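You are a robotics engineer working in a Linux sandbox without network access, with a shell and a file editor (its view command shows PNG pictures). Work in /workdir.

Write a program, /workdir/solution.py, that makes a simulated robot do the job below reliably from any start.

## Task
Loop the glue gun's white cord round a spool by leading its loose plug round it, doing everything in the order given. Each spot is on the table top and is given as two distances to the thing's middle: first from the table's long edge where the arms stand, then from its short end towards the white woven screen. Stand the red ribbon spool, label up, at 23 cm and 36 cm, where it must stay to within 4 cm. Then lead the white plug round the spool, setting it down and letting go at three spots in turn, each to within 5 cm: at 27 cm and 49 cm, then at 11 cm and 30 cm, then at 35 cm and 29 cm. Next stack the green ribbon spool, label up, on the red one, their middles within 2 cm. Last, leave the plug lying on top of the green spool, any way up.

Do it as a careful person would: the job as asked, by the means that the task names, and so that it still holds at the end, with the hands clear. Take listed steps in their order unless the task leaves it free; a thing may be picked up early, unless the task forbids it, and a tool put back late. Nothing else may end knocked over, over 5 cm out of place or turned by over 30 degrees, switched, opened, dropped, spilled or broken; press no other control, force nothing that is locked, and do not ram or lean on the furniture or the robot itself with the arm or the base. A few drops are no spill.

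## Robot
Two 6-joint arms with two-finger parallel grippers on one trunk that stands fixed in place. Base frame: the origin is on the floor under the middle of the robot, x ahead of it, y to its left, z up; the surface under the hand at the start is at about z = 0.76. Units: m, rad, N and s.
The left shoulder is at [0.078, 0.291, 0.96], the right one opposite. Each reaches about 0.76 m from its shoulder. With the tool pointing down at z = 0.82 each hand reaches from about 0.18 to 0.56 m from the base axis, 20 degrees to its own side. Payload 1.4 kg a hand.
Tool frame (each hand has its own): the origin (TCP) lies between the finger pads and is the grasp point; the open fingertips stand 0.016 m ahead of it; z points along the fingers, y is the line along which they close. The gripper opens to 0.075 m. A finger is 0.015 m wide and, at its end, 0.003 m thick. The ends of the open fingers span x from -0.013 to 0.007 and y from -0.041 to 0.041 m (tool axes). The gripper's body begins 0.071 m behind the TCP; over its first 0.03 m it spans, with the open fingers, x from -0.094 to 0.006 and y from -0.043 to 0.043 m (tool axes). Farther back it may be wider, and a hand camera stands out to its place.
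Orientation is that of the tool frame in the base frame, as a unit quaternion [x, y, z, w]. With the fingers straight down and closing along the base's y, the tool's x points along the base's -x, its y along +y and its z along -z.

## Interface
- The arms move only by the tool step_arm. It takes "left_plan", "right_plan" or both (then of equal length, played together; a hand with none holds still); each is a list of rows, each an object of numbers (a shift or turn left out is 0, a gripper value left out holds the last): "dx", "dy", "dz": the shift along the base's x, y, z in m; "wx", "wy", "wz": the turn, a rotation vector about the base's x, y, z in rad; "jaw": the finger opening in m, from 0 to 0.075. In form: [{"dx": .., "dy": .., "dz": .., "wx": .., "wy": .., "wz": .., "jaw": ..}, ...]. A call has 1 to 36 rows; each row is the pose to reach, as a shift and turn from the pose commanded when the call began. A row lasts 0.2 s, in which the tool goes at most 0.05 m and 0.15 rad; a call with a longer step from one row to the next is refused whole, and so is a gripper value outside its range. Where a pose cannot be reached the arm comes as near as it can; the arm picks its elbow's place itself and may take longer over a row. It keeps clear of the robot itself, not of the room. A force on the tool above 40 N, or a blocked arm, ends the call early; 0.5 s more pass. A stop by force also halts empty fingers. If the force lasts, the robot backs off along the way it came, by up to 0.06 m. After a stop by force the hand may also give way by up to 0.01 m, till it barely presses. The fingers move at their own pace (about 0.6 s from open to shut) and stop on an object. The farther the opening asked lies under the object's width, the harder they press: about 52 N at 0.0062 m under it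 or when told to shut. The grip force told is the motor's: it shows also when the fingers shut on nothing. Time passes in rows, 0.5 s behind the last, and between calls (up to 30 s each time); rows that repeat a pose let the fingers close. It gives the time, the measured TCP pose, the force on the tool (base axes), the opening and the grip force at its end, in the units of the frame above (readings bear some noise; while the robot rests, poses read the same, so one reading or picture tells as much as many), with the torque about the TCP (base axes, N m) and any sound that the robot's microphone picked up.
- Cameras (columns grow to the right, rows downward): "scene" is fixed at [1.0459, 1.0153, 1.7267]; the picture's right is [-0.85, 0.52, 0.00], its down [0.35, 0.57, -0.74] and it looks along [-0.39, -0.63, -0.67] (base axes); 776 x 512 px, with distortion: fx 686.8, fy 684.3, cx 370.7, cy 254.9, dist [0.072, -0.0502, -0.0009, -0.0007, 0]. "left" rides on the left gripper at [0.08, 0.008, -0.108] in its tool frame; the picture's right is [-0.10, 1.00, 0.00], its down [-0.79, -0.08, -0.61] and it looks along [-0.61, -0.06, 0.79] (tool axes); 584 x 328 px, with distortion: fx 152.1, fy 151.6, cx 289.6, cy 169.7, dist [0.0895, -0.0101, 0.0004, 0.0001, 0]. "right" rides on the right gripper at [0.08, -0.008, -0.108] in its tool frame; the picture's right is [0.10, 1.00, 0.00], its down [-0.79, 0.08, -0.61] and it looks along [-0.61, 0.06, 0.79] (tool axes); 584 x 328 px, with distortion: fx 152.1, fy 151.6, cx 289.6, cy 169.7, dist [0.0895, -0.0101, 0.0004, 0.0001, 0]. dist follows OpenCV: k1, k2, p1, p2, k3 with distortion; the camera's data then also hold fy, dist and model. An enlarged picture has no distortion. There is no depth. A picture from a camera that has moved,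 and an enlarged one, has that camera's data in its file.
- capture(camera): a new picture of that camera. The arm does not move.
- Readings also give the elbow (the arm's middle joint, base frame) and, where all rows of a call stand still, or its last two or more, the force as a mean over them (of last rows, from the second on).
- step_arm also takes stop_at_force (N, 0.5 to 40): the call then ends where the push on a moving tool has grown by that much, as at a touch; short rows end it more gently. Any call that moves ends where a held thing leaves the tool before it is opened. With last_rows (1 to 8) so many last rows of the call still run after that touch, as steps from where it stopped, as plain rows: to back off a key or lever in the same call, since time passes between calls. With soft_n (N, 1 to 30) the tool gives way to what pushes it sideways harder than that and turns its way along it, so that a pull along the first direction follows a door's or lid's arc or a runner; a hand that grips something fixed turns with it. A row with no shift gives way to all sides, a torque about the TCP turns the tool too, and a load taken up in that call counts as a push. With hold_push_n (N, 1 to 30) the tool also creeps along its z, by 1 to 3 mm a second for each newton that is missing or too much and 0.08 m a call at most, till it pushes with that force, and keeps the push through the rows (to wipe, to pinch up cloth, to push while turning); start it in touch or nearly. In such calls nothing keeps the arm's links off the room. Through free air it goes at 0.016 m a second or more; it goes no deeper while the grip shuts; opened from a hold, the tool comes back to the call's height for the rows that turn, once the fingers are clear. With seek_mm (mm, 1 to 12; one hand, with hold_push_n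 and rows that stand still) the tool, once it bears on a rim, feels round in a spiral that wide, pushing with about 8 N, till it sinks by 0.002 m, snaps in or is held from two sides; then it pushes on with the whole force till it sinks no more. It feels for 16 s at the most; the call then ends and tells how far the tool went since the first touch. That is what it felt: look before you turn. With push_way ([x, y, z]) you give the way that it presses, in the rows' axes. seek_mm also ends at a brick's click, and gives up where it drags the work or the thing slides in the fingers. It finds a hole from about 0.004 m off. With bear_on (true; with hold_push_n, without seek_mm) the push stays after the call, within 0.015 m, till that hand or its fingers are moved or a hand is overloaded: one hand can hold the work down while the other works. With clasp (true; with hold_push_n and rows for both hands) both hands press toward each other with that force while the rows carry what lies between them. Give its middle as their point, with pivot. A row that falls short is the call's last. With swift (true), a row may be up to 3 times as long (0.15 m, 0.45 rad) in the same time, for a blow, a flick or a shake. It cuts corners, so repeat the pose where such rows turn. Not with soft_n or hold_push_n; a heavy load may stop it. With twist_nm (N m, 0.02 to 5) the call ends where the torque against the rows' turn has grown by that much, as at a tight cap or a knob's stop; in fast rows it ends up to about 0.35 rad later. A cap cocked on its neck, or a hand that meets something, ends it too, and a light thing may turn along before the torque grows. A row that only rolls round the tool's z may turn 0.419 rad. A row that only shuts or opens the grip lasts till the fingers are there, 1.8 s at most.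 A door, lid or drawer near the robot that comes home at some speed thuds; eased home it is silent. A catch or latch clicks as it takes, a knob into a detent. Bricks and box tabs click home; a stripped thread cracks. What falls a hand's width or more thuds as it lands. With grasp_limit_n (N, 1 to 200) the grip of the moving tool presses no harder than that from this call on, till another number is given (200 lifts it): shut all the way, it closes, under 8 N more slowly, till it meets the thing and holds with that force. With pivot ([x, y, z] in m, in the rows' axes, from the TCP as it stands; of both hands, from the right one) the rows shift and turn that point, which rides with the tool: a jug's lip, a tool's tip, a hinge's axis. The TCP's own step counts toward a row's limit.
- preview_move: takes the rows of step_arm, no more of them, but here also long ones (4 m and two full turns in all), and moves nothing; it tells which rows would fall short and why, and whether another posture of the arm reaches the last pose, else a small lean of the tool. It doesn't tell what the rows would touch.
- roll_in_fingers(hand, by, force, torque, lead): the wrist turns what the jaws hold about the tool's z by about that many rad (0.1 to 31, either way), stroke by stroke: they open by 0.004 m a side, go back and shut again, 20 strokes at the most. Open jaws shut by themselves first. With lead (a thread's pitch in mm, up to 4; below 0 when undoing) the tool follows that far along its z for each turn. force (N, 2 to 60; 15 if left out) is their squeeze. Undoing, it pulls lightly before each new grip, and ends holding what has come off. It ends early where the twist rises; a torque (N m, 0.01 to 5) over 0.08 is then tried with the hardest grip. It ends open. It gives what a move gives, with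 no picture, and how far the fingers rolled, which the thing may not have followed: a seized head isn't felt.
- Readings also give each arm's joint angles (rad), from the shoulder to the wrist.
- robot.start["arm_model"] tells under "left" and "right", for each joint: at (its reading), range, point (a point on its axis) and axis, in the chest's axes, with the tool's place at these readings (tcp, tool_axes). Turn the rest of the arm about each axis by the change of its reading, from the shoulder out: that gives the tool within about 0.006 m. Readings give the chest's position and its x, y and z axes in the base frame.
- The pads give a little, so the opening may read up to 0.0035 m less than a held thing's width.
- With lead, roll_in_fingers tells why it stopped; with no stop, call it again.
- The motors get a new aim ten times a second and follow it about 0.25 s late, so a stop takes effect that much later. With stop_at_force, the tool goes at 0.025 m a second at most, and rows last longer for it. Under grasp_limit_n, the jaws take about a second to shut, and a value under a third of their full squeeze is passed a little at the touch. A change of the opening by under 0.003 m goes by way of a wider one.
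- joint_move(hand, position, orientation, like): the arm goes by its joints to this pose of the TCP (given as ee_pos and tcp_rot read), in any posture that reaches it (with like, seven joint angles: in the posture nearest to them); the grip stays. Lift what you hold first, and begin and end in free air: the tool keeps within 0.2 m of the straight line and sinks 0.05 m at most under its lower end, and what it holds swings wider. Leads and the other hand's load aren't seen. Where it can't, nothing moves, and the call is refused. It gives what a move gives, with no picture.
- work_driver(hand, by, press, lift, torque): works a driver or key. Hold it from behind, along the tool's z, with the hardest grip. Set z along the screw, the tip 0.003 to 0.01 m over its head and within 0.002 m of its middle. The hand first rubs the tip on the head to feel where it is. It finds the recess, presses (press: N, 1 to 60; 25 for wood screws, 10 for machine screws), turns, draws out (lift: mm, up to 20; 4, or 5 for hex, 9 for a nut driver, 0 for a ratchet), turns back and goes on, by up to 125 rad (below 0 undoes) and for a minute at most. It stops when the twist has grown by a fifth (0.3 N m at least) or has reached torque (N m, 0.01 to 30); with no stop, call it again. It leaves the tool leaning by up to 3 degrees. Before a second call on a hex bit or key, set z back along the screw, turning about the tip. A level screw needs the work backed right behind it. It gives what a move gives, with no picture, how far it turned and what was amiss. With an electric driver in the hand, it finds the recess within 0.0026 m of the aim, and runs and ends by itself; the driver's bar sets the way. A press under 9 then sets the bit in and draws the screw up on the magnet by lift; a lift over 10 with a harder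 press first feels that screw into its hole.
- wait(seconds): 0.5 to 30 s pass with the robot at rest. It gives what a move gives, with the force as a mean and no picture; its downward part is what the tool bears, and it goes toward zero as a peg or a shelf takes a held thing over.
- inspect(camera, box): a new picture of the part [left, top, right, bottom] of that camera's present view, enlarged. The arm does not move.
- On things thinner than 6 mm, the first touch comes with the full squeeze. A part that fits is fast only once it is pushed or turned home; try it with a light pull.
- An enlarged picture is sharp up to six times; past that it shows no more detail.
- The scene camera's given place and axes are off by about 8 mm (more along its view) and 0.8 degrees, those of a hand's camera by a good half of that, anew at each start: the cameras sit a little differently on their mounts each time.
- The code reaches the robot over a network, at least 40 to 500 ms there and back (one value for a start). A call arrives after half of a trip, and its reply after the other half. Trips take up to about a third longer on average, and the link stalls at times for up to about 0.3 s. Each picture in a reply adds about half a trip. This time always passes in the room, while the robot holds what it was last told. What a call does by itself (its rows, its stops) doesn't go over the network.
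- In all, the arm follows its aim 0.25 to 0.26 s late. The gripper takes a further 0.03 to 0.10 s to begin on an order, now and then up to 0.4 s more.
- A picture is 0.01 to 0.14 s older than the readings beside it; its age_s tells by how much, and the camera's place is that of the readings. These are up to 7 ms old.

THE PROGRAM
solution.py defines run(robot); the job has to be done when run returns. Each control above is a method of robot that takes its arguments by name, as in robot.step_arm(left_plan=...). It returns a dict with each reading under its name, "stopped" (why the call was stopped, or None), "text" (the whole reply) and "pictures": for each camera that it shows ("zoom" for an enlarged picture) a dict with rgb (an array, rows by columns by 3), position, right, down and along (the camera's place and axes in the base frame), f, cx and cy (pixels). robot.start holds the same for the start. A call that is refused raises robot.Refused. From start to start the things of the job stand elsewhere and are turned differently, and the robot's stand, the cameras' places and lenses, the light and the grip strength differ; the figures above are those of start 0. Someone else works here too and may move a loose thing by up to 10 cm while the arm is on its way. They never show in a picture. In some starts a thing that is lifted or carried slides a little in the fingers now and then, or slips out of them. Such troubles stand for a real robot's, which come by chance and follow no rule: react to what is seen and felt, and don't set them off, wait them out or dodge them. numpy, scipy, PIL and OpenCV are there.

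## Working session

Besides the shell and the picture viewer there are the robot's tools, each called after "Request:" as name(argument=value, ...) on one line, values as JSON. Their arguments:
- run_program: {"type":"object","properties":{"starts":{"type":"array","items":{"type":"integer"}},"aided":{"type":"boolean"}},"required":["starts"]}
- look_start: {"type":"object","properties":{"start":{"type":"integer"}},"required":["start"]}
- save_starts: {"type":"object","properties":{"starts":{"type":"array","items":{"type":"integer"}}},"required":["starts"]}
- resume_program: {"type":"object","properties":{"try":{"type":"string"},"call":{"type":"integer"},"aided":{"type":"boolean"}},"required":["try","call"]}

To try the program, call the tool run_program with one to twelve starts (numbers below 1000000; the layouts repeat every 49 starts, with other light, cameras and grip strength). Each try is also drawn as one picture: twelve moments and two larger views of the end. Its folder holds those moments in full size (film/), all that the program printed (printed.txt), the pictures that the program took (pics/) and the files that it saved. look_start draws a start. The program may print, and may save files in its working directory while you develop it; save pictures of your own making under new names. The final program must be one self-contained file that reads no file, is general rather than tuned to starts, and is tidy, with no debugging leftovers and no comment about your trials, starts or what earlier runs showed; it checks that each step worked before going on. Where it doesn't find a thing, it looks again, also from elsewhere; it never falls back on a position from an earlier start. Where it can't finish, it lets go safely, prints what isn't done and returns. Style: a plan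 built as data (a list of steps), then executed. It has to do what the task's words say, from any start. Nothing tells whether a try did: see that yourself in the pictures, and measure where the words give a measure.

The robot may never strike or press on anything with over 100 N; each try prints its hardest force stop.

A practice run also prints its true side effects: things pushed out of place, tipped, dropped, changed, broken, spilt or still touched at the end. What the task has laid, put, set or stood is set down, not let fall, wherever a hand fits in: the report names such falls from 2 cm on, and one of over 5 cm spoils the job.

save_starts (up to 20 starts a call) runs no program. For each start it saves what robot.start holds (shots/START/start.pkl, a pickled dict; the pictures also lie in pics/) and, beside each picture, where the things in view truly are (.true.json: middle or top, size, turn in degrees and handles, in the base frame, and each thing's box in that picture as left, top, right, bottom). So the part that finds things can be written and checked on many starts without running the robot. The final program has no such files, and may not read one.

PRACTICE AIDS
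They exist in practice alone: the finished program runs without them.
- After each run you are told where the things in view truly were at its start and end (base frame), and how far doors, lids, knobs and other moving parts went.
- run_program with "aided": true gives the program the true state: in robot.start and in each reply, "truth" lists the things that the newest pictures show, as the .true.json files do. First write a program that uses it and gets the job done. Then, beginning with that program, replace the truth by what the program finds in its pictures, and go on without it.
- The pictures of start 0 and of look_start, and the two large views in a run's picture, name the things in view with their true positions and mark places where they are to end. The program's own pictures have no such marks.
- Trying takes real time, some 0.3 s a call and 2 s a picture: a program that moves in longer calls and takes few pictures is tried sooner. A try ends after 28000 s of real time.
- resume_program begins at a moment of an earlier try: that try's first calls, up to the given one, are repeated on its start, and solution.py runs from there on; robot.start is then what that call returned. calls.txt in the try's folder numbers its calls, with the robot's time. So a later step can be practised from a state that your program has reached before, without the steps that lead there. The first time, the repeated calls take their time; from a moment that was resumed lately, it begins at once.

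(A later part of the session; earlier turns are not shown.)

View /workdir/dev/a.png

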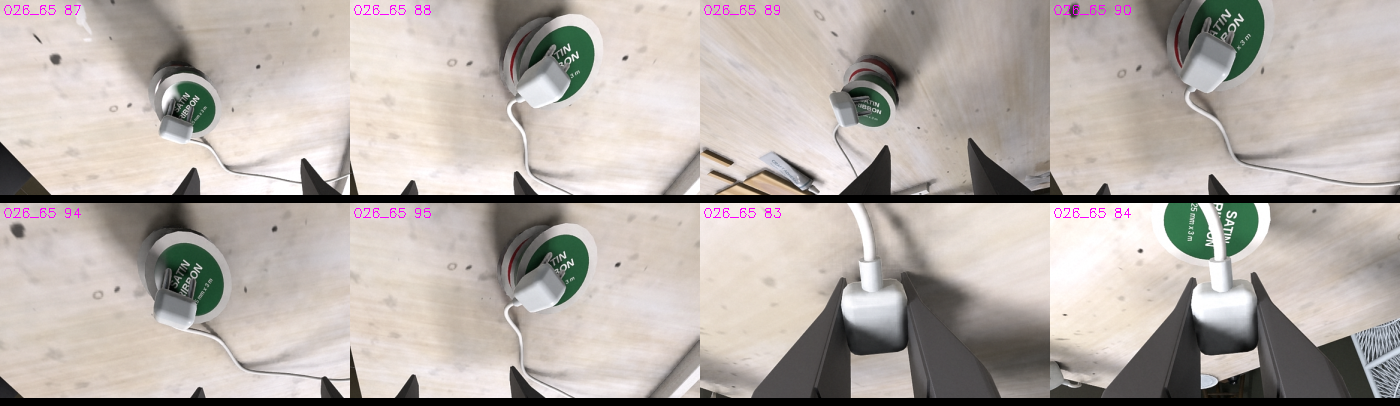

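```bash
cd /workdir && for s in 76 72 97 59 95; do echo == $s; grep "INHAND\|STOP" runs/026_start$s/log.txt | cut -c1-70 | awk '{printf "%s%s", $0, (NR%3?" |":"\n")}' | sed 's/ \+/ /g;s/INHAND//g'; done; grep "STEP lead the plug to the first" -A200 runs/026_start66/log.txt | grep -v "heights\|FIND\|WAY [123]" | cut -c1-150 | head -60
```

```text
== 76
  grip [ 1.4 -0.3 1.6] -124.0 28 0.0298 i 33 |  over [ 1.1 -0.3 1.4] -126.0 24 0.0298 i 34 |  down [ 1.1 -0.3 1.4] -127.0 25 0.0298 i 35
  grip [-0. -0.5 0.7] -126.0 17 0.0295 i 42 |  over [-0. -0.4 1.1] -151.0 18 0.0295 i 43 |  down [-0.1 -0.5 1.1] -151.0 19 0.0295 i 44
  grip [-0.5 -0.1 0.6] -149.0 15 0.0298 i 53 |  over [-0.7 0.3 0.6] -159.0 16 0.0298 i 54 |  down [-0.7 0.2 0.6] -159.0 16 0.0295 i 55
  grip [-1.9 0.2 2.8] -145.0 25 0.0288 i 73 |  over [-1.8 -0.1 2.9] -147.0 23 0.0288 i 74 |  down [-1.6 -0.2 2.8] -147.0 21 0.0288 i 75
  grip [-1. -0.1 1.2] -119.0 2 0.0295 i 88 |  over [-0.9 -0.1 1.2] -119.0 2 0.0295 i 89 |  down [-0.9 -0.2 1.1] -119.0 3 0.0295 i 90
== 72
  grip [-1.9 -0.5 0.6] -35.0 18 0.0309 i 33 |  over [-1.8 -1. 0.6] -29.0 6 0.0308 i 34 |  down [-1.8 -1. 0.7] -30.0 7 0.0308 i 35
  grip [ 0.5 -1.1 0.4] -11.0 8 0.0295 i 42 |  over [-0.1 -0.8 0.5] -35.0 8 0.0295 i 43 |  down [-0.2 -0.9 0.5] -35.0 6 0.0295 i 44
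  grip [-0.6 -0.9 0.4] -32.0 6 0.0294 i 51 |  over [-0.6 -0.7 0.6] -42.0 6 0.0294 i 52 |  down [-0.6 -0.7 0.6] -42.0 7 0.0294 i 53
  grip [-0.8 -0.7 1. ] -41.0 9 0.0298 i 74 |  over [-0.9 -0.9 1. ] -33.0 9 0.0297 i 75 |  down [-0.9 -0.9 1. ] -33.0 10 0.0297 i 76
  grip [ 0.4 -1. -0.5] -21.0 24 0.0294 i 89 |  over [ 0.4 -0.9 -0.5] -21.0 24 0.0294 i 90 |  down [ 0.4 -0.9 -0.5] -20.0 24 0.0294 i 91
== 97
  grip [ 0. -0.5 0.7] -51.0 1 0.0316 i 34 |  over [-0.1 -0.3 0.8] -54.0 9 0.0316 i 35 |  down [-0.1 -0.2 0.7] -54.0 9 0.0315 i 36
  grip [-0. -0.2 1. ] -35.0 20 0.0294 i 43 |  over [-0.2 -0. 0.9] -60.0 20 0.0294 i 44 |  down [-0.2 -0.1 0.9] -60.0 20 0.0294 i 45
  grip [ 0.1 -0.1 0.9] -60.0 18 0.0294 i 52 |  over [-0. -0.3 0.9] -61.0 18 0.0294 i 53 |  down [-0.1 -0.3 0.9] -61.0 17 0.0294 i 54
  grip [-0. -0.4 1.1] -60.0 4 0.0294 i 60 |  over [-0. -0.4 1.1] -60.0 3 0.0294 i 61 |  down [ 0. -0.3 1. ] -60.0 3 0.0294 i 62
  grip [-1.3 -0.4 1.3] -57.0 12 0.0297 i 79 |  over [-1.2 -0.2 1.1] -53.0 11 0.0295 i 80 |  down [-1.2 -0.1 1.1] -53.0 11 0.0295 i 81
== 59
  grip [-0.4 -0.8 1. ] 11.0 1 0.0295 i 35 |  over [-0.5 -0.3 1. ] -2.0 4 0.0293 i 36 |  down [-0.5 -0.2 1. ] -3.0 3 0.0293 i 37
  grip [-0.8 -0.7 0.9] 51.0 65 0.0463 i 43 |  over [-0.8 -0.4 0.9] 52.0 65 0.0463 i 44 |  down [-0.8 -0.5 0.9] 52.0 65 0.0463 i 45
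  grip [-0.8 -0.7 0.9] 48.0 65 0.0463 i 52 |  over [-0.7 -0.5 1.1] 29.0 68 0.0458 i 53 |  down [-0.8 -0.4 1. ] 29.0 68 0.0456 i 54
  grip [0.4 0.1 0.8] 92.0 91 0.0398 i 63 |  over [0.2 0.3 0.8] 86.0 91 0.0398 i 64 |  down [0.3 0.3 0.7] 87.0 92 0.0398 i 65
  grip [-0.5 0.2 0.6] 0.0 88 0.0396 i 71 |  over [-0.5 0. 0.5] 3.0 89 0.0396 i 72 |  down [-0.6 0. 0.5] -65.0 90 0.0396 i 73
  grip [-0.4 0.2 0.6] 27.0 90 0.0398 i 125 |  over [-0.3 -0.1 0.7] 135.0 91 0.0396 i 126 |  down [-0.2 -0.1 0.6] 173.0 91 0.0396 i 127
== 95
  grip [-1.4 0.6 -0.8] -85.0 10 0.0294 i 32 |  over [-1.1 0.6 -0.8] -90.0 7 0.0293 i 33 |  down [-1.1 0.6 -0.8] -90.0 7 0.0293 i 34
  grip [ 1.1 -0.2 0.3] -76.0 3 0.0296 i 41 |  over [ 0.6 -0.4 0.6] -109.0 4 0.0296 i 42 |  down [ 0.6 -0.4 0.6] -109.0 5 0.0295 i 43
  grip [-1.1 -0.8 0.7] -99.0 1 0.03 i 52 |  over [-0.8 -1. 0.3] -125.0 3 0.0298 i 53 |  down [-0.7 -1. 0.3] -125.0 3 0.0298 i 54
  grip [-1.1 1. 0.7] -109.0 8 0.0298 i 71 |  over [-1. 0.6 0.9] -94.0 4 0.0296 i 72 |  down [-1. 0.6 0.8] -94.0 4 0.0296 i 73
STEP lead the plug to the first spot call 105
   PLUG 0.41 [25.1 -9.6  1.2] -16/-2/-10 el44 | [24.5 -9.5  2. ] -20.0 3 i 29 call 111
  plan left 3.6833 [-63.  11. -29.  -0.]
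  plan right 3.3602 [-57.   6.  34.   9.]
   TRACK 0.27 [24.8 -9.1  1.1] -20/-1/-6 el17 | [24.5 -9.5  2. ] -20.0 3 i 30 call 114
  down -0.0078 0.0003 -0.0112
   TRACK 0.18 [26.4 -8.7  1.3] -19/-4/-6 el1 | [24.7 -9.4  2. ] -20.0 3 i 31 call 126
  opening 0.0 [ 0.0018 -0.0023  0.0022] level -0.0028
  miss [-0.2126 -0.046  -0.    ]
   PLUG 0.48 [27.  -8.8  3. ] -26/-2/-0 el42 | [26.4 -8.   2. ] -27.0 3 i 33 call 138
  plan left 10.54 [-34.  -0.  -0.  -0.]
  plan right 7.2439 [-63.  17.  46.  26.]
   PLUG 0.49 [26.  -8.6  3. ] -21/-2/5 el37 | [26.4 -8.   2. ] -27.0 3 i 35 call 146
  plan right 4.3739 [-57.   6.  46.   9.]
   TRACK 0.04 [27.  -8.1  0.9] -25/-1/-8 el20 | [26.4 -8.   2. ] -27.0 3 i 36 call 149
  miss [-0.225  -0.0445 -0.    ]
   PLUG 0.43 [27.  -8.8  3. ] -27/-4/-1 el42 | [26.4 -8.   2. ] -27.0 3 i 38 call 157
  plan left 10.54 [-34.  -0.  -0.  -0.]
  plan right 7.2284 [-63.  17.  46.  26.]
   PLUG 0.41 [26.  -8.6  3.1] -22/-1/7 el37 | [26.4 -8.   2. ] -27.0 3 i 40 call 165
  plan right 4.4089 [-57.   6.  46.  17.]
   TRACK 0.07 [26.7 -8.1  1.1] -25/5/-5 el20 | [26.4 -8.   2. ] -27.0 3 i 41 call 168
  down -0.0183 0.0009 -0.0112
   TRACK 0.27 [28.  -6.9  1. ] -26/3/-5 el-2 | [26.4 -8.   2. ] -27.0 3 i 42 call 183
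   TEXT right hand oached as far as the arm can: row 2 (row 2: the arm is stretched; short by 0.006 m and 0.0 rad)
   TEXT right hand ached as far as the arm can: row 2 (row 2: the arm is stretched; short by 0.01 m and 0.017 rad)
   TEXT right hand oached as far as the arm can: row 1 (row 1: the arm is stretched; short by 0.004 m and 0.0 rad)
   TEXT right hand oached as far as the arm can: row 1 (row 1: the arm is stretched; short by 0.004 m and 0.0 rad)
  opening 0.0379 [-0.0064 -0.0088 -0.0088] level -0.0133
   INHAND grip [-0.7  0.1  0.4] -32.0 6 0.0379 i 43
   STOP step_arm stopped in row 8 (right hand): the held thing left the tool; the commanded pose is now the measured one
   WAY 0 r [ 17.4 -12.1   1.8] off [9.  5.4 3.8] 3 0.0027
   INHAND down [-3.4  1.7  4.6] -5.0 0 0.0027 i 44
   HELD [ 17.4 -12.1   1.8] 0.003
s1.h plug [ 23.4 -12.4   2. ] -5.0 0 [-0.7 -0.3  1.7] [ 0.1 28.6  1.7] call 192 t 360.9
   PLUG 0.55 [ 22.4 -12.9   3.1] -4/4/-10 el49 | [ 23.4 -12.4   2. ] -5.0 0 i 47 call 200
  miss [-0.1892 -0.0024 -0.    ]
  plan left 2.3539 [-57.  -0. -23.  -0.]
  plan right 1.3368 [-52.   6.  11.  -0.]
   TRACK 0.27 [ 23.5 -12.3   1.2] -3/-4/-5 el26 | [ 23.4 -12.4   2. ] -5.0 0 i 48 call 203
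  down -0.0155 0.0001 -0.015
   TRACK 0.31 [ 24.7 -11.6   1.7] -7/-4/-5 el-1 | [ 23.4 -12.4   2. ] -5.0 0 i 49 call 216
  opening 0.0 [-0.0016 -0.003  -0.0055] level -0.0105
  miss [-0.1835 -0.0102 -0.    ]
   PLUG 0.45 [ 23.3 -13.7   3. ] 1/-0/-4 el44 | [ 24.5 -13.4   2. ] -1.0 2 i 51 call 226
  plan left 3.2771 [-57.  -0. -34.  -0.]
  plan right 1.5246 [-52.  -0.  17.  -0.]
   TRACK 0.27 [ 24.9 -13.1   1.1] -0/3/-5 el25 | [ 24.5 -13.4   2. ] -1.0 2 i 52 call 229
  down 0.0056 -0.0001 -0.0087
   TRACK 0.11 [ 25.6 -12.4   1.5] 2/-8/-5 el9 | [ 24.5 -13.4   2. ] -1.0 2 i 53 call 237
  opening 0.0 [ 0.0025 -0.0003 -0.0005] level 0.0106
  miss [-0.1938  0.0033 -0.    ]
   PLUG 0.43 [ 24.2 -13.2   3. ] -2/0/-4 el44 | [ 25.3 -12.6   2. ] -5.0 4 i 55 call 248
  plan left 4.2391 [-57.  -0. -46.  -0.]
  plan right 2.0601 [-57.  -6.  17.  -0.]
   TRACK 0.04 [ 25.5 -12.5   1.2] -4/-6/-5 el22 | [ 25.3 -12.6   2. ] -5.0 4 i 56 call 251
  miss [-0.2075  0.0014 -0.    ]
   PLUG 0.40 [ 25.5 -12.7   1.3] -3/-3/-7 el44 | [ 25.3 -12.6   2. ] -5.0 4 i 58 call 257
  plan left 5.2622 [-63.  -0. -46.  -0.]
  plan right 2.6658 [-57.  -0.  29.  -0.]
```

```bash
cd /workdir && ls && wc -l src/* dev/*.py && cat build.sh && cat src/a_head*
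```

```text
build.sh
dev
pics
runs
shots
solution.py
src
src_v20
src_v24
start0
sur
    62 src/a_head.py
   221 src/b_view.py
   231 src/c_plug.py
   263 src/d_arm.py
   596 src/e_job.py
    13 dev/bias.py
    20 dev/br2.py
    17 dev/brief.py
   152 dev/c_plug_old.py
    34 dev/cal.py
    35 dev/cal2.py
    20 dev/cam.py
    17 dev/cand.py
     6 dev/cord.py
    90 dev/exp1.py
    19 dev/exp2.py
    41 dev/exp3.py
    20 dev/exp4.py
    24 dev/exp5.py
    13 dev/far.py
    24 dev/fd.py
    25 dev/feat.py
    12 dev/fits.py
    21 dev/fp.py
    13 dev/kin.py
    10 dev/lay.py
    26 dev/learn.py
    31 dev/lib0.py
    38 dev/lib1.py
    77 dev/lib2.py
    12 dev/m2.py
    20 dev/mk.py
    13 dev/mont.py
    20 dev/off.py
    19 dev/off2.py
    21 dev/pb.py
    28 dev/pb2.py
    15 dev/ph.py
     8 dev/pk.py
    15 dev/plugset.py
    18 dev/probe.py
    24 dev/reach.py
    28 dev/rec.py
    11 dev/resume.py
    39 dev/sb.py
    10 dev/sb2.py
    10 dev/sb3.py
    12 dev/sb4.py
    18 dev/sc.py
    22 dev/sheet.py
    19 dev/spset.py
    17 dev/stages.py
    11 dev/t.py
    24 dev/tb.py
    27 dev/tp.py
    32 dev/tp2.py
    32 dev/tp3.py
     9 dev/tp4.py
    13 dev/tp5.py
     9 dev/truthplug.py
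    23 dev/ts.py
    22 dev/tv.py
     9 dev/whole.py
    48 dev/x.py
    32 dev/zb.py
  2861 total
#!/bin/bash
# usage: build.sh dev/expN.py
cd /workdir
cat src/a_head.py src/b_view.py $(ls src/c_*.py 2>/dev/null) src/d_arm.py src/e_job.py dev/rec.py "$@" > solution.py
python3 -c "import ast;ast.parse(open('solution.py').read())"
"""Loop the glue gun's cord round the red spool, stack the green spool on it and lay the plug on top."""
from collections import namedtuple

import cv2
import numpy as np
from scipy import ndimage
from scipy.spatial.transform import Rotation

UP = np.array([0.0, 0.0, 1.0])
FLAT = np.array([1.0, 1.0, 0.0])
TABLE_Z = 0.76
TRAVEL_Z = 0.895  # the hand's lowest point stays above this between places
PLINTH_X, PLINTH_Z = 0.152, 0.845  # the front and the top of the robot's own plinth

# Sizes of the things, in metres.
SPOOL_RADIUS, RIBBON_RADIUS, LABEL_RADIUS, SPOOL_HEIGHT = 0.035, 0.031, 0.028, 0.034
OTHER_COLOUR = {"red": "green", "green": "red"}

# The hand, in its tool frame.
OPEN = 0.075
FINGERTIP = np.array([0.007, 0.0, 0.016])


def unit(v):
    return v / np.linalg.norm(v, axis=-1, keepdims=True)


def gap(a, b):
    """Distance between places, seen from above."""
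    return np.linalg.norm((np.asarray(a) - b)[..., :2], axis=-1)


def gap_to_way(point, start, end):
    """Distance from a place to a straight way, seen from above."""
    return gap(np.linspace(start, end, 40), point).min()


def angle_between(a, b):
    return Rotation.from_matrix(a @ b.T).magnitude()


def grid(*values):
    """All combinations of the values, as one flat array for each."""
    return [part.ravel() for part in np.meshgrid(*values)]


def at_height(point, z):
    return np.array([point[0], point[1], z])


def wrap(angle):
    return (angle + np.pi) % (2 * np.pi) - np.pi


def heading(v):
    return np.arctan2(v[..., 1], v[..., 0])


def turn_z(angle):
    return Rotation.from_rotvec(np.outer(angle, UP)).as_matrix().reshape(np.shape(angle) + (3, 3))
```

```bash
cd /workdir && cat src/b_view*
```

```text
# ---------------------------------------------------------------- seeing

class View:
    """A picture together with the geometry of the camera that took it."""

    def __init__(self, picture, shift=0.0):
        self.rgb = picture["rgb"].astype(np.float32)
        self.position = np.array(picture["position"]) + shift
        self.axes = np.array([picture["right"], picture["down"], picture["along"]])
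        self.focal = np.array([picture["f"], picture.get("fy", picture["f"])])
        self.centre = np.array([picture["cx"], picture["cy"]])
        self.dist = np.array(picture.get("dist", np.zeros(5)), float)
        self.size = np.array(self.rgb.shape[1::-1])
        self.clear = np.ones(self.rgb.shape[:2], np.uint8)

    def hide(self, solids):
        """Mark what lies behind these convex solids as not shown."""
        for corners in solids:
            cv2.fillConvexPoly(self.clear, cv2.convexHull(self.project(corners).round().astype(np.int32)), 0)

    def project(self, points):
        """Pixels of points in the base frame."""
        local = (points - self.position) @ self.axes.T
        x, y = np.moveaxis(local[..., :2] / np.maximum(local[..., 2:], 1e-4), -1, 0)
        field = np.sum((np.maximum(abs(self.centre), abs(self.size - self.centre)) / self.focal) ** 2)
        r2 = np.minimum(x * x + y * y, min(field, 4.5))
        k1, k2, _, _, k3 = self.dist
        scale = 1 + r2 * (k1 + r2 * (k2 + r2 * k3))
        return np.clip(np.stack([x * scale, y * scale], -1) * self.focal + self.centre, -2e4, 2e4)

    def rays(self, pixels):
        flat = (np.reshape(pixels, (-1, 1, 2)) - self.centre) / self.focal
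        flat = cv2.undistortPoints(flat, np.eye(3), self.dist)[:, 0]
        return unit(np.c_[flat, np.ones(len(flat))] @ self.axes).reshape(np.shape(pixels)[:-1] + (3,))

    def nearest(self, point, guess, doubt):
        """The place on the line of sight through a point that best suits a guess, given its doubt along each axis."""
        sight = point - self.position
        return self.position + sight * ((guess - self.position) @ (sight / doubt ** 2)) / (sight @ (sight / doubt ** 2))

    def sample(self, points):
        """The picture resampled at a grid of points, and which of them it shows."""
        pixels = self.project(points).astype(np.float32)
        shown = cv2.remap(self.clear, pixels, None, cv2.INTER_NEAREST) > 0
        return cv2.remap(self.rgb, pixels, None, cv2.INTER_LINEAR, borderMode=cv2.BORDER_REPLICATE), shown

    def from_above(self, centre, half, step):
        """The level of centre seen from above, rows along x and columns along y: picture, shown, points."""
        x, y = (np.arange(-round(h / step), round(h / step) + 1) * step for h in np.broadcast_to(half, 2))
        points = centre + np.stack(np.meshgrid(x, y, [0.0], indexing="ij"), -1)[:, :, 0]
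        return (*self.sample(points), points)


def blur(image, sigma):
    return cv2.GaussianBlur(image.astype(np.float32), (0, 0), sigma)


def correlate(image, kernel):
    return cv2.filter2D(image.astype(np.float32), -1, kernel.astype(np.float32), borderType=cv2.BORDER_CONSTANT)


def table_colour(view):
    """The colour of the bare table top in this picture."""
    rgb, shown, _ = view.from_above(np.array([0.45, 0.0, TABLE_Z]), (0.2, 0.3), 0.005)
    pixels = rgb[shown] if shown.sum() > 50 else view.rgb.reshape(-1, 3)
    light = pixels.sum(1)
    return np.median(pixels[light >= np.percentile(light, 40)], axis=0)


def find_edge(points, weight, inward, spread=0.2):
    """The straight line through the most edge points, as (point on it, inward normal), or None."""
    best = (0.0, None, None)
    for angle in np.arange(-spread, spread, 0.003):
        normal = turn_z(angle) @ inward
        offsets = points @ normal
        votes, bins = np.histogram(offsets, np.arange(-1.5, 1.5, 0.002), weights=weight)
        votes = ndimage.uniform_filter1d(votes, 3) * 3
        if votes.max() > best[0]:
            best = (votes.max(), normal, bins[votes.argmax()] + 0.001)
    support, normal, offset = best
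    if support < 0.08:
        return None
    on_line = points[abs(points @ normal - offset) < 0.004]
    middle = on_line.mean(0)
    across = np.r_[np.linalg.svd((on_line - middle)[:, :2], full_matrices=False)[2][1], 0.0]
    return middle, across * np.sign(across @ inward), support


def table_edge(view, inward, centre, half):
    """The table top's edge that faces the given way, within half of centre."""
    step = 0.002
    rgb, shown, points = view.from_above(at_height(centre, TABLE_Z), half, step)
    tone = np.log(blur(rgb, 1.0) + 8) - np.log(table_colour(view) + 8)
    light = tone.mean(2)
    like_table = shown & (light > -0.75) & (np.ptp(tone, axis=2) < 0.22)
    axis, sign = int(abs(inward[1])), int(inward.sum())
    rise = sign * np.gradient(light, axis=axis)
    inside = np.roll(ndimage.uniform_filter1d(like_table * 1.0, 13, axis), -9 * sign, axis)
    outside = np.roll(ndimage.uniform_filter1d(light, 9, axis), 6 * sign, axis)
    crest = (rise > 0.035) & (rise >= ndimage.maximum_filter1d(rise, 5, axis))
    crest &= (inside > 0.9) & (outside < np.roll(light, -4 * sign, axis) - 0.2)
    crest &= ndimage.binary_erosion(shown, iterations=5)
    return find_edge(points[crest], np.full(crest.sum(), step), inward)


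def colour_share(rgb, white, colour):
    """How red or green each pixel is, from 0 to 1."""
    r, g, b = np.moveaxis(rgb / white, -1, 0)
    if colour == "red":
        return np.clip(((r - np.maximum(g, b)) / (r + 0.1) - 0.12) / 0.2, 0, 1)
    return np.clip(((g - np.maximum(r, b - 0.03)) / (g + 0.1) - 0.04) / 0.1, 0, 1)


def ring(inner, outer):
    """An averaging kernel over a ring, radii in pixels."""
    n = int(outer) + 2
    radius = np.hypot(*np.mgrid[-n:n + 1, -n:n + 1])
    kernel = np.clip(radius - inner + 0.5, 0, 1) * np.clip(outer - radius + 0.5, 0, 1)
    return kernel / kernel.sum()


def ring_angles(kernel):
    """The direction of each pixel of a kernel from its middle."""
    n = len(kernel) // 2
    return np.arctan2(*np.mgrid[-n:n + 1, -n:n + 1][::-1])


def spot_spool(view, colour, centre, half):
    """Rough middle of the top of the spool of this colour within half of centre, or None."""
    step = 0.003
    rgb, shown, points = view.from_above(centre, half, step)
    share = colour_share(rgb, table_colour(view), colour) * shown
    score = correlate(share, ring(-1, 0.028 / step)) - 2 * correlate(share, ring(0.075 / step, 0.09 / step))
    best = np.unravel_index(score.argmax(), score.shape)
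    return points[best] if score[best] > 0.1 else None


def edge_tensor(rgb, sigma, floor):
    """Strength of edges (0 to 1) times cos and sin of twice their normal's angle."""
    tone = np.log(blur(rgb, sigma) + 10)
    tone = np.dstack([tone.mean(2), 2 * (tone[..., 2] - tone[..., 0])])
    a, b = np.gradient(tone, axis=(0, 1))
    aa, bb, ab = (a * a).sum(2), (b * b).sum(2), (a * b).sum(2)
    norm = aa + bb + floor ** 2
    return (aa - bb) / norm, 2 * ab / norm


def ribbon_band(eye, scale, step):
    """An averaging kernel over the ribbon that shows beside a spool's top, given the eye's place from that top."""
    drop, rim = 0.028 / (0.028 + eye[2] / scale), SPOOL_RADIUS * scale / step
    shift = eye[:2] * drop / step
    n = int(rim + min(abs(shift).max(), rim))
    x, y = np.mgrid[-n:n + 1, -n:n + 1]
    band = (np.hypot(x - shift[0], y - shift[1]) < RIBBON_RADIUS * scale * (1 - drop) / step - 2) & (np.hypot(x, y) > rim + 2)
    return band / max(band.sum(), 0.5 * rim ** 2)


def measure_spool(view, colour, guess):
    """Middle of a spool's top from its label, rim and ribbon, whose size gives the distance; None if they don't show."""
    step, white = 0.0007, table_colour(view)
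    rgb, shown, points = view.from_above(guess, 0.075, step)
    cos2, sin2 = (part * shown for part in edge_tensor(rgb, 1.2, 0.02))
    share = (colour_share(rgb, white, colour) - 2 * colour_share(rgb, white, OTHER_COLOUR[colour])) * shown
    unlike_rim = abs(share) + np.clip((0.45 - (rgb / white).mean(2)) / 0.2, 0, 1) * shown
    best, top = 0.56, None
    for scale in np.arange(0.76, 1.28, 0.012):
        label, rim = LABEL_RADIUS * scale / step, SPOOL_RADIUS * scale / step
        score = 0.3 * correlate(share, ring(label - 5, label - 2)) - 0.5 * correlate(unlike_rim, ring(label + 2, rim - 2))
        for radius, weight in ((label, 0.6), (rim, 0.4)):
            kernel = ring(radius - 0.7, radius + 0.7)
            angle = 2 * ring_angles(kernel)
            score += weight * (correlate(cos2, kernel * np.cos(angle)) + correlate(sin2, kernel * np.sin(angle)))
        score /= np.maximum(correlate(shown, ring(label, rim)), 0.65)
        score += 0.3 * correlate(share, ribbon_band(view.position - guess, scale, step))
        if score.max() > best:
            middle = points[np.unravel_index(score.argmax(), score.shape)]
            best, top = score.max(), view.position + (middle - view.position) / scale
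    measure_spool.best = best  # DEV
    return top


def measure_foot(view, colour, guess):
    """Middle of a spool's foot on the level of guess, from the near lower edge of its ribbon; None if that is hidden."""
    step = 0.001
    rgb, shown, points = view.from_above(guess, 0.08, step)
    share, score = colour_share(rgb, table_colour(view), colour) * shown, 0.0
    for inner, outer, weight in ((-0.003, 0.0, 1), (0.0, 0.003, -1), (0.003, 0.03, -2)):
        kernel = ring((RIBBON_RADIUS + inner) / step, (RIBBON_RADIUS + outer) / step)
        kernel *= np.cos(ring_angles(kernel) - heading(view.position - guess)) > 0.4
        score = score + weight * correlate(share, kernel / kernel.sum())
    best = np.unravel_index(score.argmax(), score.shape)
    return points[best] if score[best] > 0.25 else None


def camera_shift(view, pos, rot, opening):
    """How far a hand camera truly sits from its stated place (tool axes), judged by the fingertips; or None."""
    step, n = 0.00025, 28
    middle = pos + rot @ FINGERTIP
    sight = unit(middle - view.position)
    across = unit(rot[:, 1] - sight * (sight @ rot[:, 1]))
    back = np.cross(across, sight) * -np.sign(np.cross(across, sight) @ rot[:, 0])
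    rows, cols = np.mgrid[-n:n + 1, -n:n + 1] * step
    tips, strengths = [], []
    for side in (-1, 1):
        nominal = middle + side * rot[:, 1] * (opening / 2 + 0.001)
        a, b = np.mgrid[-90:91, -90:91] * step
        points = nominal + a[..., None] * back + side * b[..., None] * across
        light = np.log(blur(view.sample(points)[0].mean(2), 1.0) + 10)
        inside = (rows > 0) & (cols > -0.0009 - 0.1 * rows) & (cols < 0.0011 + 0.62 * rows)
        outside = ndimage.binary_dilation(inside, iterations=7) & ~inside
        score = correlate(light, outside / outside.sum() - inside / inside.sum())[n:-n, n:-n]
        best = np.unravel_index(score.argmax(), score.shape)
        tips.append(points[n:-n, n:-n][best])
        strengths.append(score[best])
    apart = tips[1] - tips[0]
    scale = (opening + 0.002) / np.linalg.norm(apart)
    if min(strengths) < 0.5 or abs(scale - 1) > 0.1 or abs(unit(apart) @ back) > 0.04:
        return None
    return rot.T @ (middle - view.position - scale * (np.mean(tips, 0) - view.position))
```

```bash
cd /workdir && cat src/c_plug*
```

```text
# The plug's own axes: x across its pins, y along its cord, z from the pins to its back. Origin: its body's middle.
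PLUG_HALF, PLUG_ROUND = np.array([0.015, 0.017, 0.011]), 0.006
PIN_PLACE, PIN_RADIUS, PIN_LENGTH = 0.0095, 0.002, 0.019
SLEEVE_RADIUS, SLEEVE_LENGTH, CORD_RADIUS = 0.0042, 0.0155, 0.0019
Plug = namedtuple("Plug", "score centre rot")
PLUG_FAINT, PLUG_SURE = 0.12, 0.24  # the least scores of a plug in one picture and, as a mean, in two

# What a part's outline gains from an edge along it (two layers), pays for its length and gains from a whiter inside.
BODY_WEIGHTS, LEAD_WEIGHTS, PIN_WEIGHTS = np.float32([(1, 1, cost, white, white) for cost, white in
                                                      ((0.48, 0.28), (0.7, 0.68), (0.42, 0.0))])


def plug_rods():
    """The plug as short round rods: middle, direction, radius, length, the two faces they join and weights."""
    rods = []

    def add(a, b, radius, count, weights, faces=np.zeros((2, 3))):
        a, b = np.array(a), np.array(b)
        for part in (np.arange(count) + 0.5) / count:
            for side in (-1, 1):
                rods.append((a + part * (b - a), side * unit(b - a), radius, np.linalg.norm(b - a) / count, faces, weights))

    core = PLUG_HALF - PLUG_ROUND
    for i in range(3):
        along, u, v = np.roll(np.eye(3), -i, axis=0)
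        for faces in np.array([(u, v), (u, -v), (-u, v), (-u, -v)]):
            add((faces.sum(0) - 1.2 * along) * core, (faces.sum(0) + 1.2 * along) * core, PLUG_ROUND, 4, BODY_WEIGHTS, faces)
    root, end = PLUG_HALF[1], PLUG_HALF[1] + SLEEVE_LENGTH
    add((0, root, 0), (0, end, 0), SLEEVE_RADIUS, 3, LEAD_WEIGHTS)
    add((0, end, 0), (0, end + 0.01, 0), CORD_RADIUS, 2, LEAD_WEIGHTS)
    for x in (-PIN_PLACE, PIN_PLACE):
        add((x, 0, -PLUG_HALF[2]), (x, 0, -PLUG_HALF[2] - PIN_LENGTH), PIN_RADIUS, 4, PIN_WEIGHTS)
    return [np.array(part, np.float32) for part in zip(*rods)]


def plug_marks():
    """Points on the body's bare faces and on its rounded creases: place, direction (none on a face), faces."""
    middle, way, radius, _, faces, _ = (part[::4] for part in RODS)
    marks = [(m + r * unit(f.sum(0)), w, f) for m, w, r, f in zip(middle, way, radius, faces) if f.any()]
    for face in np.array([(1, 0, 0), (-1, 0, 0), (0, -1, 0), (0, 0, 1)]):
        for a, b in np.mgrid[-1:2, -1:2].reshape(2, -1).T:
            inside = 0.8 * (a * np.roll(face, 1) + b * np.roll(face, 2)) * (PLUG_HALF - PLUG_ROUND)
            marks.append((face * PLUG_HALF + inside, np.zeros(3), (face, face)))
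    return [np.array(part, np.float32) for part in zip(*marks)]


RODS = plug_rods()
MARKS = plug_marks()


def plug_extent(rot, way):
    """How far plugs so turned reach from their middle in a direction."""
    return (RODS[2] + (way @ rot) @ RODS[0].T).max(-1)


def plug_outline(centre, rot, eye):
    """The outline that plugs at these poses show to the eye: points, directions and visible lengths."""
    middle, way, radius, length, faces, _ = RODS
    rot = rot.astype(np.float32)
    sight = unit((eye - centre).astype(np.float32)[:, None] @ rot - middle)
    normal = np.cross(way, sight)
    lengths = length * np.linalg.norm(normal, axis=-1)
    normal = unit(normal + 1e-9)
    points = middle + radius[:, None] * normal
    lengths *= ((normal * faces[:, 0]).sum(-1) >= 0) & ((normal * faces[:, 1]).sum(-1) >= 0)
    slabs = (np.float32([-1, 1])[:, None, None, None] * np.float32(PLUG_HALF - 0.002) - points) / (sight + 1e-9)
    behind = (slabs.min(0).max(-1) < slabs.max(0).min(-1)) & (slabs.max(0).min(-1) > 0) & ~faces.any((1, 2))
    back = np.swapaxes(rot, 1, 2)
    return centre[:, None] + points @ back, way @ back, lengths * ~behind


class EdgeMap:
    """The sharp edges and the shading of a view, on a plane through a point and square to the line of sight."""

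    STEP = 0.0006

    def __init__(self, view, centre, half):
        self.eye, self.half = view.position, round(half / self.STEP)
        sight = unit(centre - self.eye)
        across = unit(np.cross(view.axes[1], sight))
        self.axes = np.array([across, np.cross(sight, across), sight])
        self.focal = np.linalg.norm(centre - self.eye) / self.STEP
        rows, cols = np.mgrid[-self.half:self.half + 1, -self.half:self.half + 1] * self.STEP
        self.points = centre + cols[..., None] * self.axes[0] + rows[..., None] * self.axes[1]
        rgb, shown = view.sample(self.points)
        r, g, b = np.moveaxis(np.log(rgb + 10), 2, 0)
        green = np.maximum(g - (r + b) / 2 - np.percentile(g - (r + b) / 2, 30) - 0.08, 0)
        tone = np.dstack([(r + g + b) / 3, b - r - 2 * green])
        fine, middle, coarse = (np.array(np.gradient(blur(tone, sigma), axis=(0, 1))) for sigma in (0.9, 2.0, 4.0))
        b, a = fine * np.clip(1 - (fine * coarse).sum(0) / ((fine * fine).sum(0) + 1e-9), 0, 1)
        aa, bb, ab = (a * a).sum(2), (b * b).sum(2), (a * b).sum(2)
        noise = max(2.5 * np.sqrt(np.median((aa + bb)[shown])), 0.003) if shown.any() else 1.0
        norm = np.maximum(aa + bb, 0.8 * ndimage.maximum_filter(aa + bb, 3)) + noise ** 2
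        b, a = middle[..., 1] / np.sqrt((middle[..., 1] ** 2).sum(0) + 0.008 ** 2)
        layers = [(aa - bb) / norm, 2 * ab / norm, np.ones_like(norm), a, b]
        self.sharp = blur(np.where(shown[..., None], np.dstack(layers), [0, 0, 0.8, 0, 0]), 0.55)
        self.soft = blur(self.sharp, 1.5) * np.float32([1.4, 1.4, 1, 1.2, 1.2])
        b, a = middle[..., 0]
        norm = a * a + b * b + 0.007 ** 2
        self.shade = np.dstack([(a * a - b * b) / norm, 2 * a * b / norm, 0.5 - (a * a + b * b) / norm])
        self.shade = (self.shade * shown[..., None]).astype(np.float32)

    def pixels(self, points):
        local = (points - self.eye) @ self.axes.T
        return (local[..., :2] / local[..., 2:] * self.focal + self.half).astype(np.float32)

    def lines(self, points, ways):
        """Pixels of short lines, and their directions in the map."""
        pixels = self.pixels(points)
        return pixels, heading(self.pixels(points + 0.002 * ways) - pixels)

    @staticmethod
    def factors(angle):
        """What turns the map's layers into the evidence for an outline with this direction."""
        return np.stack([-np.cos(2 * angle), -np.sin(2 * angle), -np.ones_like(angle), np.sin(angle), -np.cos(angle)], -1)

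    def outline(self, centre, rot):
        """Pixels along the outlines of plugs at these poses, with their directions and their weights."""
        points, ways, lengths = plug_outline(centre, rot, self.eye)
        kept = np.argsort(-lengths, axis=1)[:, :56]
        poses = np.arange(len(kept))[:, None]
        return (*self.lines(points[poses, kept], ways[poses, kept]), lengths[poses, kept, None] / 0.1 * RODS[5][kept])

    def match(self, centre, rot, soft=False):
        """How well the edges and the shading agree with plugs at these poses."""
        pixels, angle, weights = self.outline(centre, rot)
        found = cv2.remap(self.soft if soft else self.sharp, pixels, None, cv2.INTER_LINEAR)
        score = (found * self.factors(angle) * weights).sum((1, 2))
        place, way, faces = MARKS
        back = np.swapaxes(rot, 1, 2)
        facing = np.einsum("nk,mfk->nmf", (unit(self.eye - centre)[:, None] @ rot)[:, 0], faces).min(-1)
        pixels, angle = self.lines(centre[:, None] + place @ back, way @ back)
        found = cv2.remap(self.shade, pixels, None, cv2.INTER_LINEAR)
        crease = 0.037 * np.clip(facing / 0.3 - 0.5, 0, 1) * (1 + (found[..., :2] * self.factors(angle)[..., :2]).sum(-1))
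        face = 0.058 * np.clip(facing / 0.7 - 0.4, 0, 1) * found[..., 2]
        return score + np.where(way.any(1), crease, face).sum(-1)

    def scan(self, centre, rots, within):
        """For each orientation, the best score of the outline alone and its place within a distance of centre."""
        reach = round(within / self.STEP / 2)
        layers = np.moveaxis(self.sharp @ (self.factors(np.float32(np.arange(24) * np.pi / 12)) * BODY_WEIGHTS).T, 2, 0)
        layers = np.array([blur(ndimage.maximum_filter(layer, 3), 1.0)[::2, ::2] for layer in layers])
        windows = np.lib.stride_tricks.sliding_window_view(layers, (2 * reach + 1,) * 2, (1, 2))
        pixels, angle, weights = self.outline(centre + np.zeros((len(rots), 1)), rots)
        cols, rows = np.moveaxis(np.clip((pixels / 2).round().astype(int) - reach, 0, windows.shape[1] - 1), 2, 0)
        found, step = [], 2 * np.linalg.norm(centre - self.eye) / self.focal
        for kind, row, col, share, rot in zip((angle * 12 / np.pi).round().astype(int) % 24, rows, cols, weights[..., 0], rots):
            score = np.tensordot(share.astype(np.float32), windows[kind, row, col], 1)
            down, right = np.array(np.unravel_index(score.argmax(), score.shape)) - reach
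            found.append(Plug(score.max(), centre + step * (right * self.axes[0] + down * self.axes[1]), rot))
        return found


def refine_plug(edges, plug, level, stages):
    """Improve a pose of the plug by ever finer random trials; poses in which it rests on the level are favoured."""
    def score(centres, rots, soft=False):
        lifted = centres[:, 2] - level - plug_extent(rots, -UP)
        strain = (rots[:, 2, 1] / 0.6) ** 2 + (1 - rots[:, 2, 2]) ** 2 + np.minimum((lifted / 0.011) ** 2, 8)
        return edges.match(centres, rots, soft) - 0.02 * strain

    _, centre, rot = plug
    spread = np.array([0.0012, 0.0012, min(0.055 * edges.focal * edges.STEP, 0.01), 0.17, 0.17, 0.17])
    for stage in stages:
        steps = np.random.default_rng(stage).standard_normal((80, 6)) * spread * 0.92 ** stage
        frame = np.array([*edges.axes[:2], unit(centre - edges.eye)])
        scores = score(centre + steps[:, :3] @ frame, Rotation.from_rotvec(steps[:, 3:]).as_matrix() @ rot, stage < 6)
        step = steps[np.argsort(-scores)[:6]].mean(0)
        centre, rot = centre + step[:3] @ frame, Rotation.from_rotvec(step[3:]).as_matrix() @ rot
    return Plug(score(centre[None], rot[None])[0], centre, rot)


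def best_apart(plugs, count):
    """The best of these poses, leaving out those that are much like a better one."""
    kept = []
    for plug in sorted(plugs, key=lambda plug: -plug.score):
        if len(kept) < count and all(gap(plug.centre, o.centre) > 0.01 or np.trace(plug.rot.T @ o.rot) < 2.65 for o in kept):
            kept.append(plug)
    return kept


def find_plug(view, guess, within, level):
    """The likeliest poses of a plug that rests on a level within a distance of the guess."""
    angles = grid(np.arange(0, 360, 12), (-20, 0, 20, 45), (0, -20, 20, -45, 45, -65, 65, -90, 90, -125, 125, 180))
    rots = Rotation.from_euler("ZXY", np.transpose(angles), degrees=True).as_matrix()
    doubt, centre = np.array([within / 2, within / 2, 0.008]), guess
    for within, rots, sizes in ((within, rots[::3], [1.0]), (0.012, rots, [0.9, 1.0, 1.1])):
        centre = view.nearest(centre, at_height(guess, level + 0.026), doubt)
        edges = EdgeMap(view, centre, within + 0.055)
        starts = [plug for size in sizes for plug in edges.scan(edges.eye + (centre - edges.eye) / size, rots, within)]
        if len(sizes) == 1:
            starts = [plug._replace(centre=view.nearest(plug.centre, at_height(guess, level + 0.026), doubt)) for plug in starts]
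        found = best_apart([refine_plug(edges, plug, level, range(0, 10, 2)) for plug in best_apart(starts, 16)], 4)
        centre = found[0].centre
    found = best_apart([refine_plug(edges, plug, level, range(2, 18)) for plug in found], 4)
    twins = [found[0]._replace(rot=found[0].rot @ twin) for twin in Rotation.create_group("O").as_matrix()]
    twins = best_apart([refine_plug(edges, plug, level, (5, 8, 11)) for plug in twins], 3)
    found += [refine_plug(edges, plug, level, range(2, 18)) for plug in twins]
    return best_apart(found, 3)


def track_plug(view, plug, within, level):
    """The pose of a plug that is turned about as given and lies within a distance of the given place."""
    edges = EdgeMap(view, plug.centre, within + 0.055)
    rots = Rotation.from_rotvec(0.17 * np.r_[np.zeros((1, 3)), np.eye(3), -np.eye(3)]).as_matrix() @ plug.rot
    starts = [start for size in (0.9, 1.0, 1.1) for start in edges.scan(edges.eye + (plug.centre - edges.eye) / size, rots, within)]
    return best_apart([refine_plug(edges, start, level, range(4, 18)) for start in best_apart(starts, 4)], 1)[0]


def agreed_plug(views, found, level):
    """The pose that suits two views best, given the poses found in each; None if they agree on none.

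    Its score is the lower, the farther the lines of sight cross from where a plug on this level would be.
    """
    pairs = [(plug, track_plug(views[1], plug, 0.03, level)) for plug in found[0]]
    pairs += [(track_plug(views[0], plug, 0.03, level), plug) for plug in found[1]]
    pairs = [(a, b) for a, b in pairs if min(a.score, b.score) > PLUG_FAINT and angle_between(a.rot, b.rot) < 0.5]
    pair = max(pairs, key=lambda pair: pair[0].score + pair[1].score, default=None)
    if pair is None or pair[0].score + pair[1].score < 2 * PLUG_SURE:
        return None
    scores, centres, rots = map(np.array, zip(*pair))
    rot = Rotation.from_matrix(rots).mean(scores).as_matrix()
    eyes = np.array([view.position for view in views])
    sights = centres - eyes
    crossing = eyes + sights * np.linalg.lstsq(sights.T * [1, -1], eyes[1] - eyes[0], rcond=None)[0][:, None]
    resting, seen = level + plug_extent(rot, -UP), np.array([crossing[:, 2].mean(), centres[:, 2].mean()])
    height = resting if (abs(seen - resting) < 0.016).any() else np.median([resting, *seen])
    note("     heights", *np.round((np.array([crossing[:, 2].mean(), *centres[:, 2]]) - level - plug_extent(rot, -UP)) * 1000), "miss", np.linalg.norm(crossing[0] - crossing[1]), scores)
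    score = scores.mean() - 10 * max(abs(seen[0] - resting) - 0.015, 0.0)
    return Plug(score, (eyes + sights * (height - eyes[:, 2:]) / sights[:, 2:]).mean(0), rot)
```

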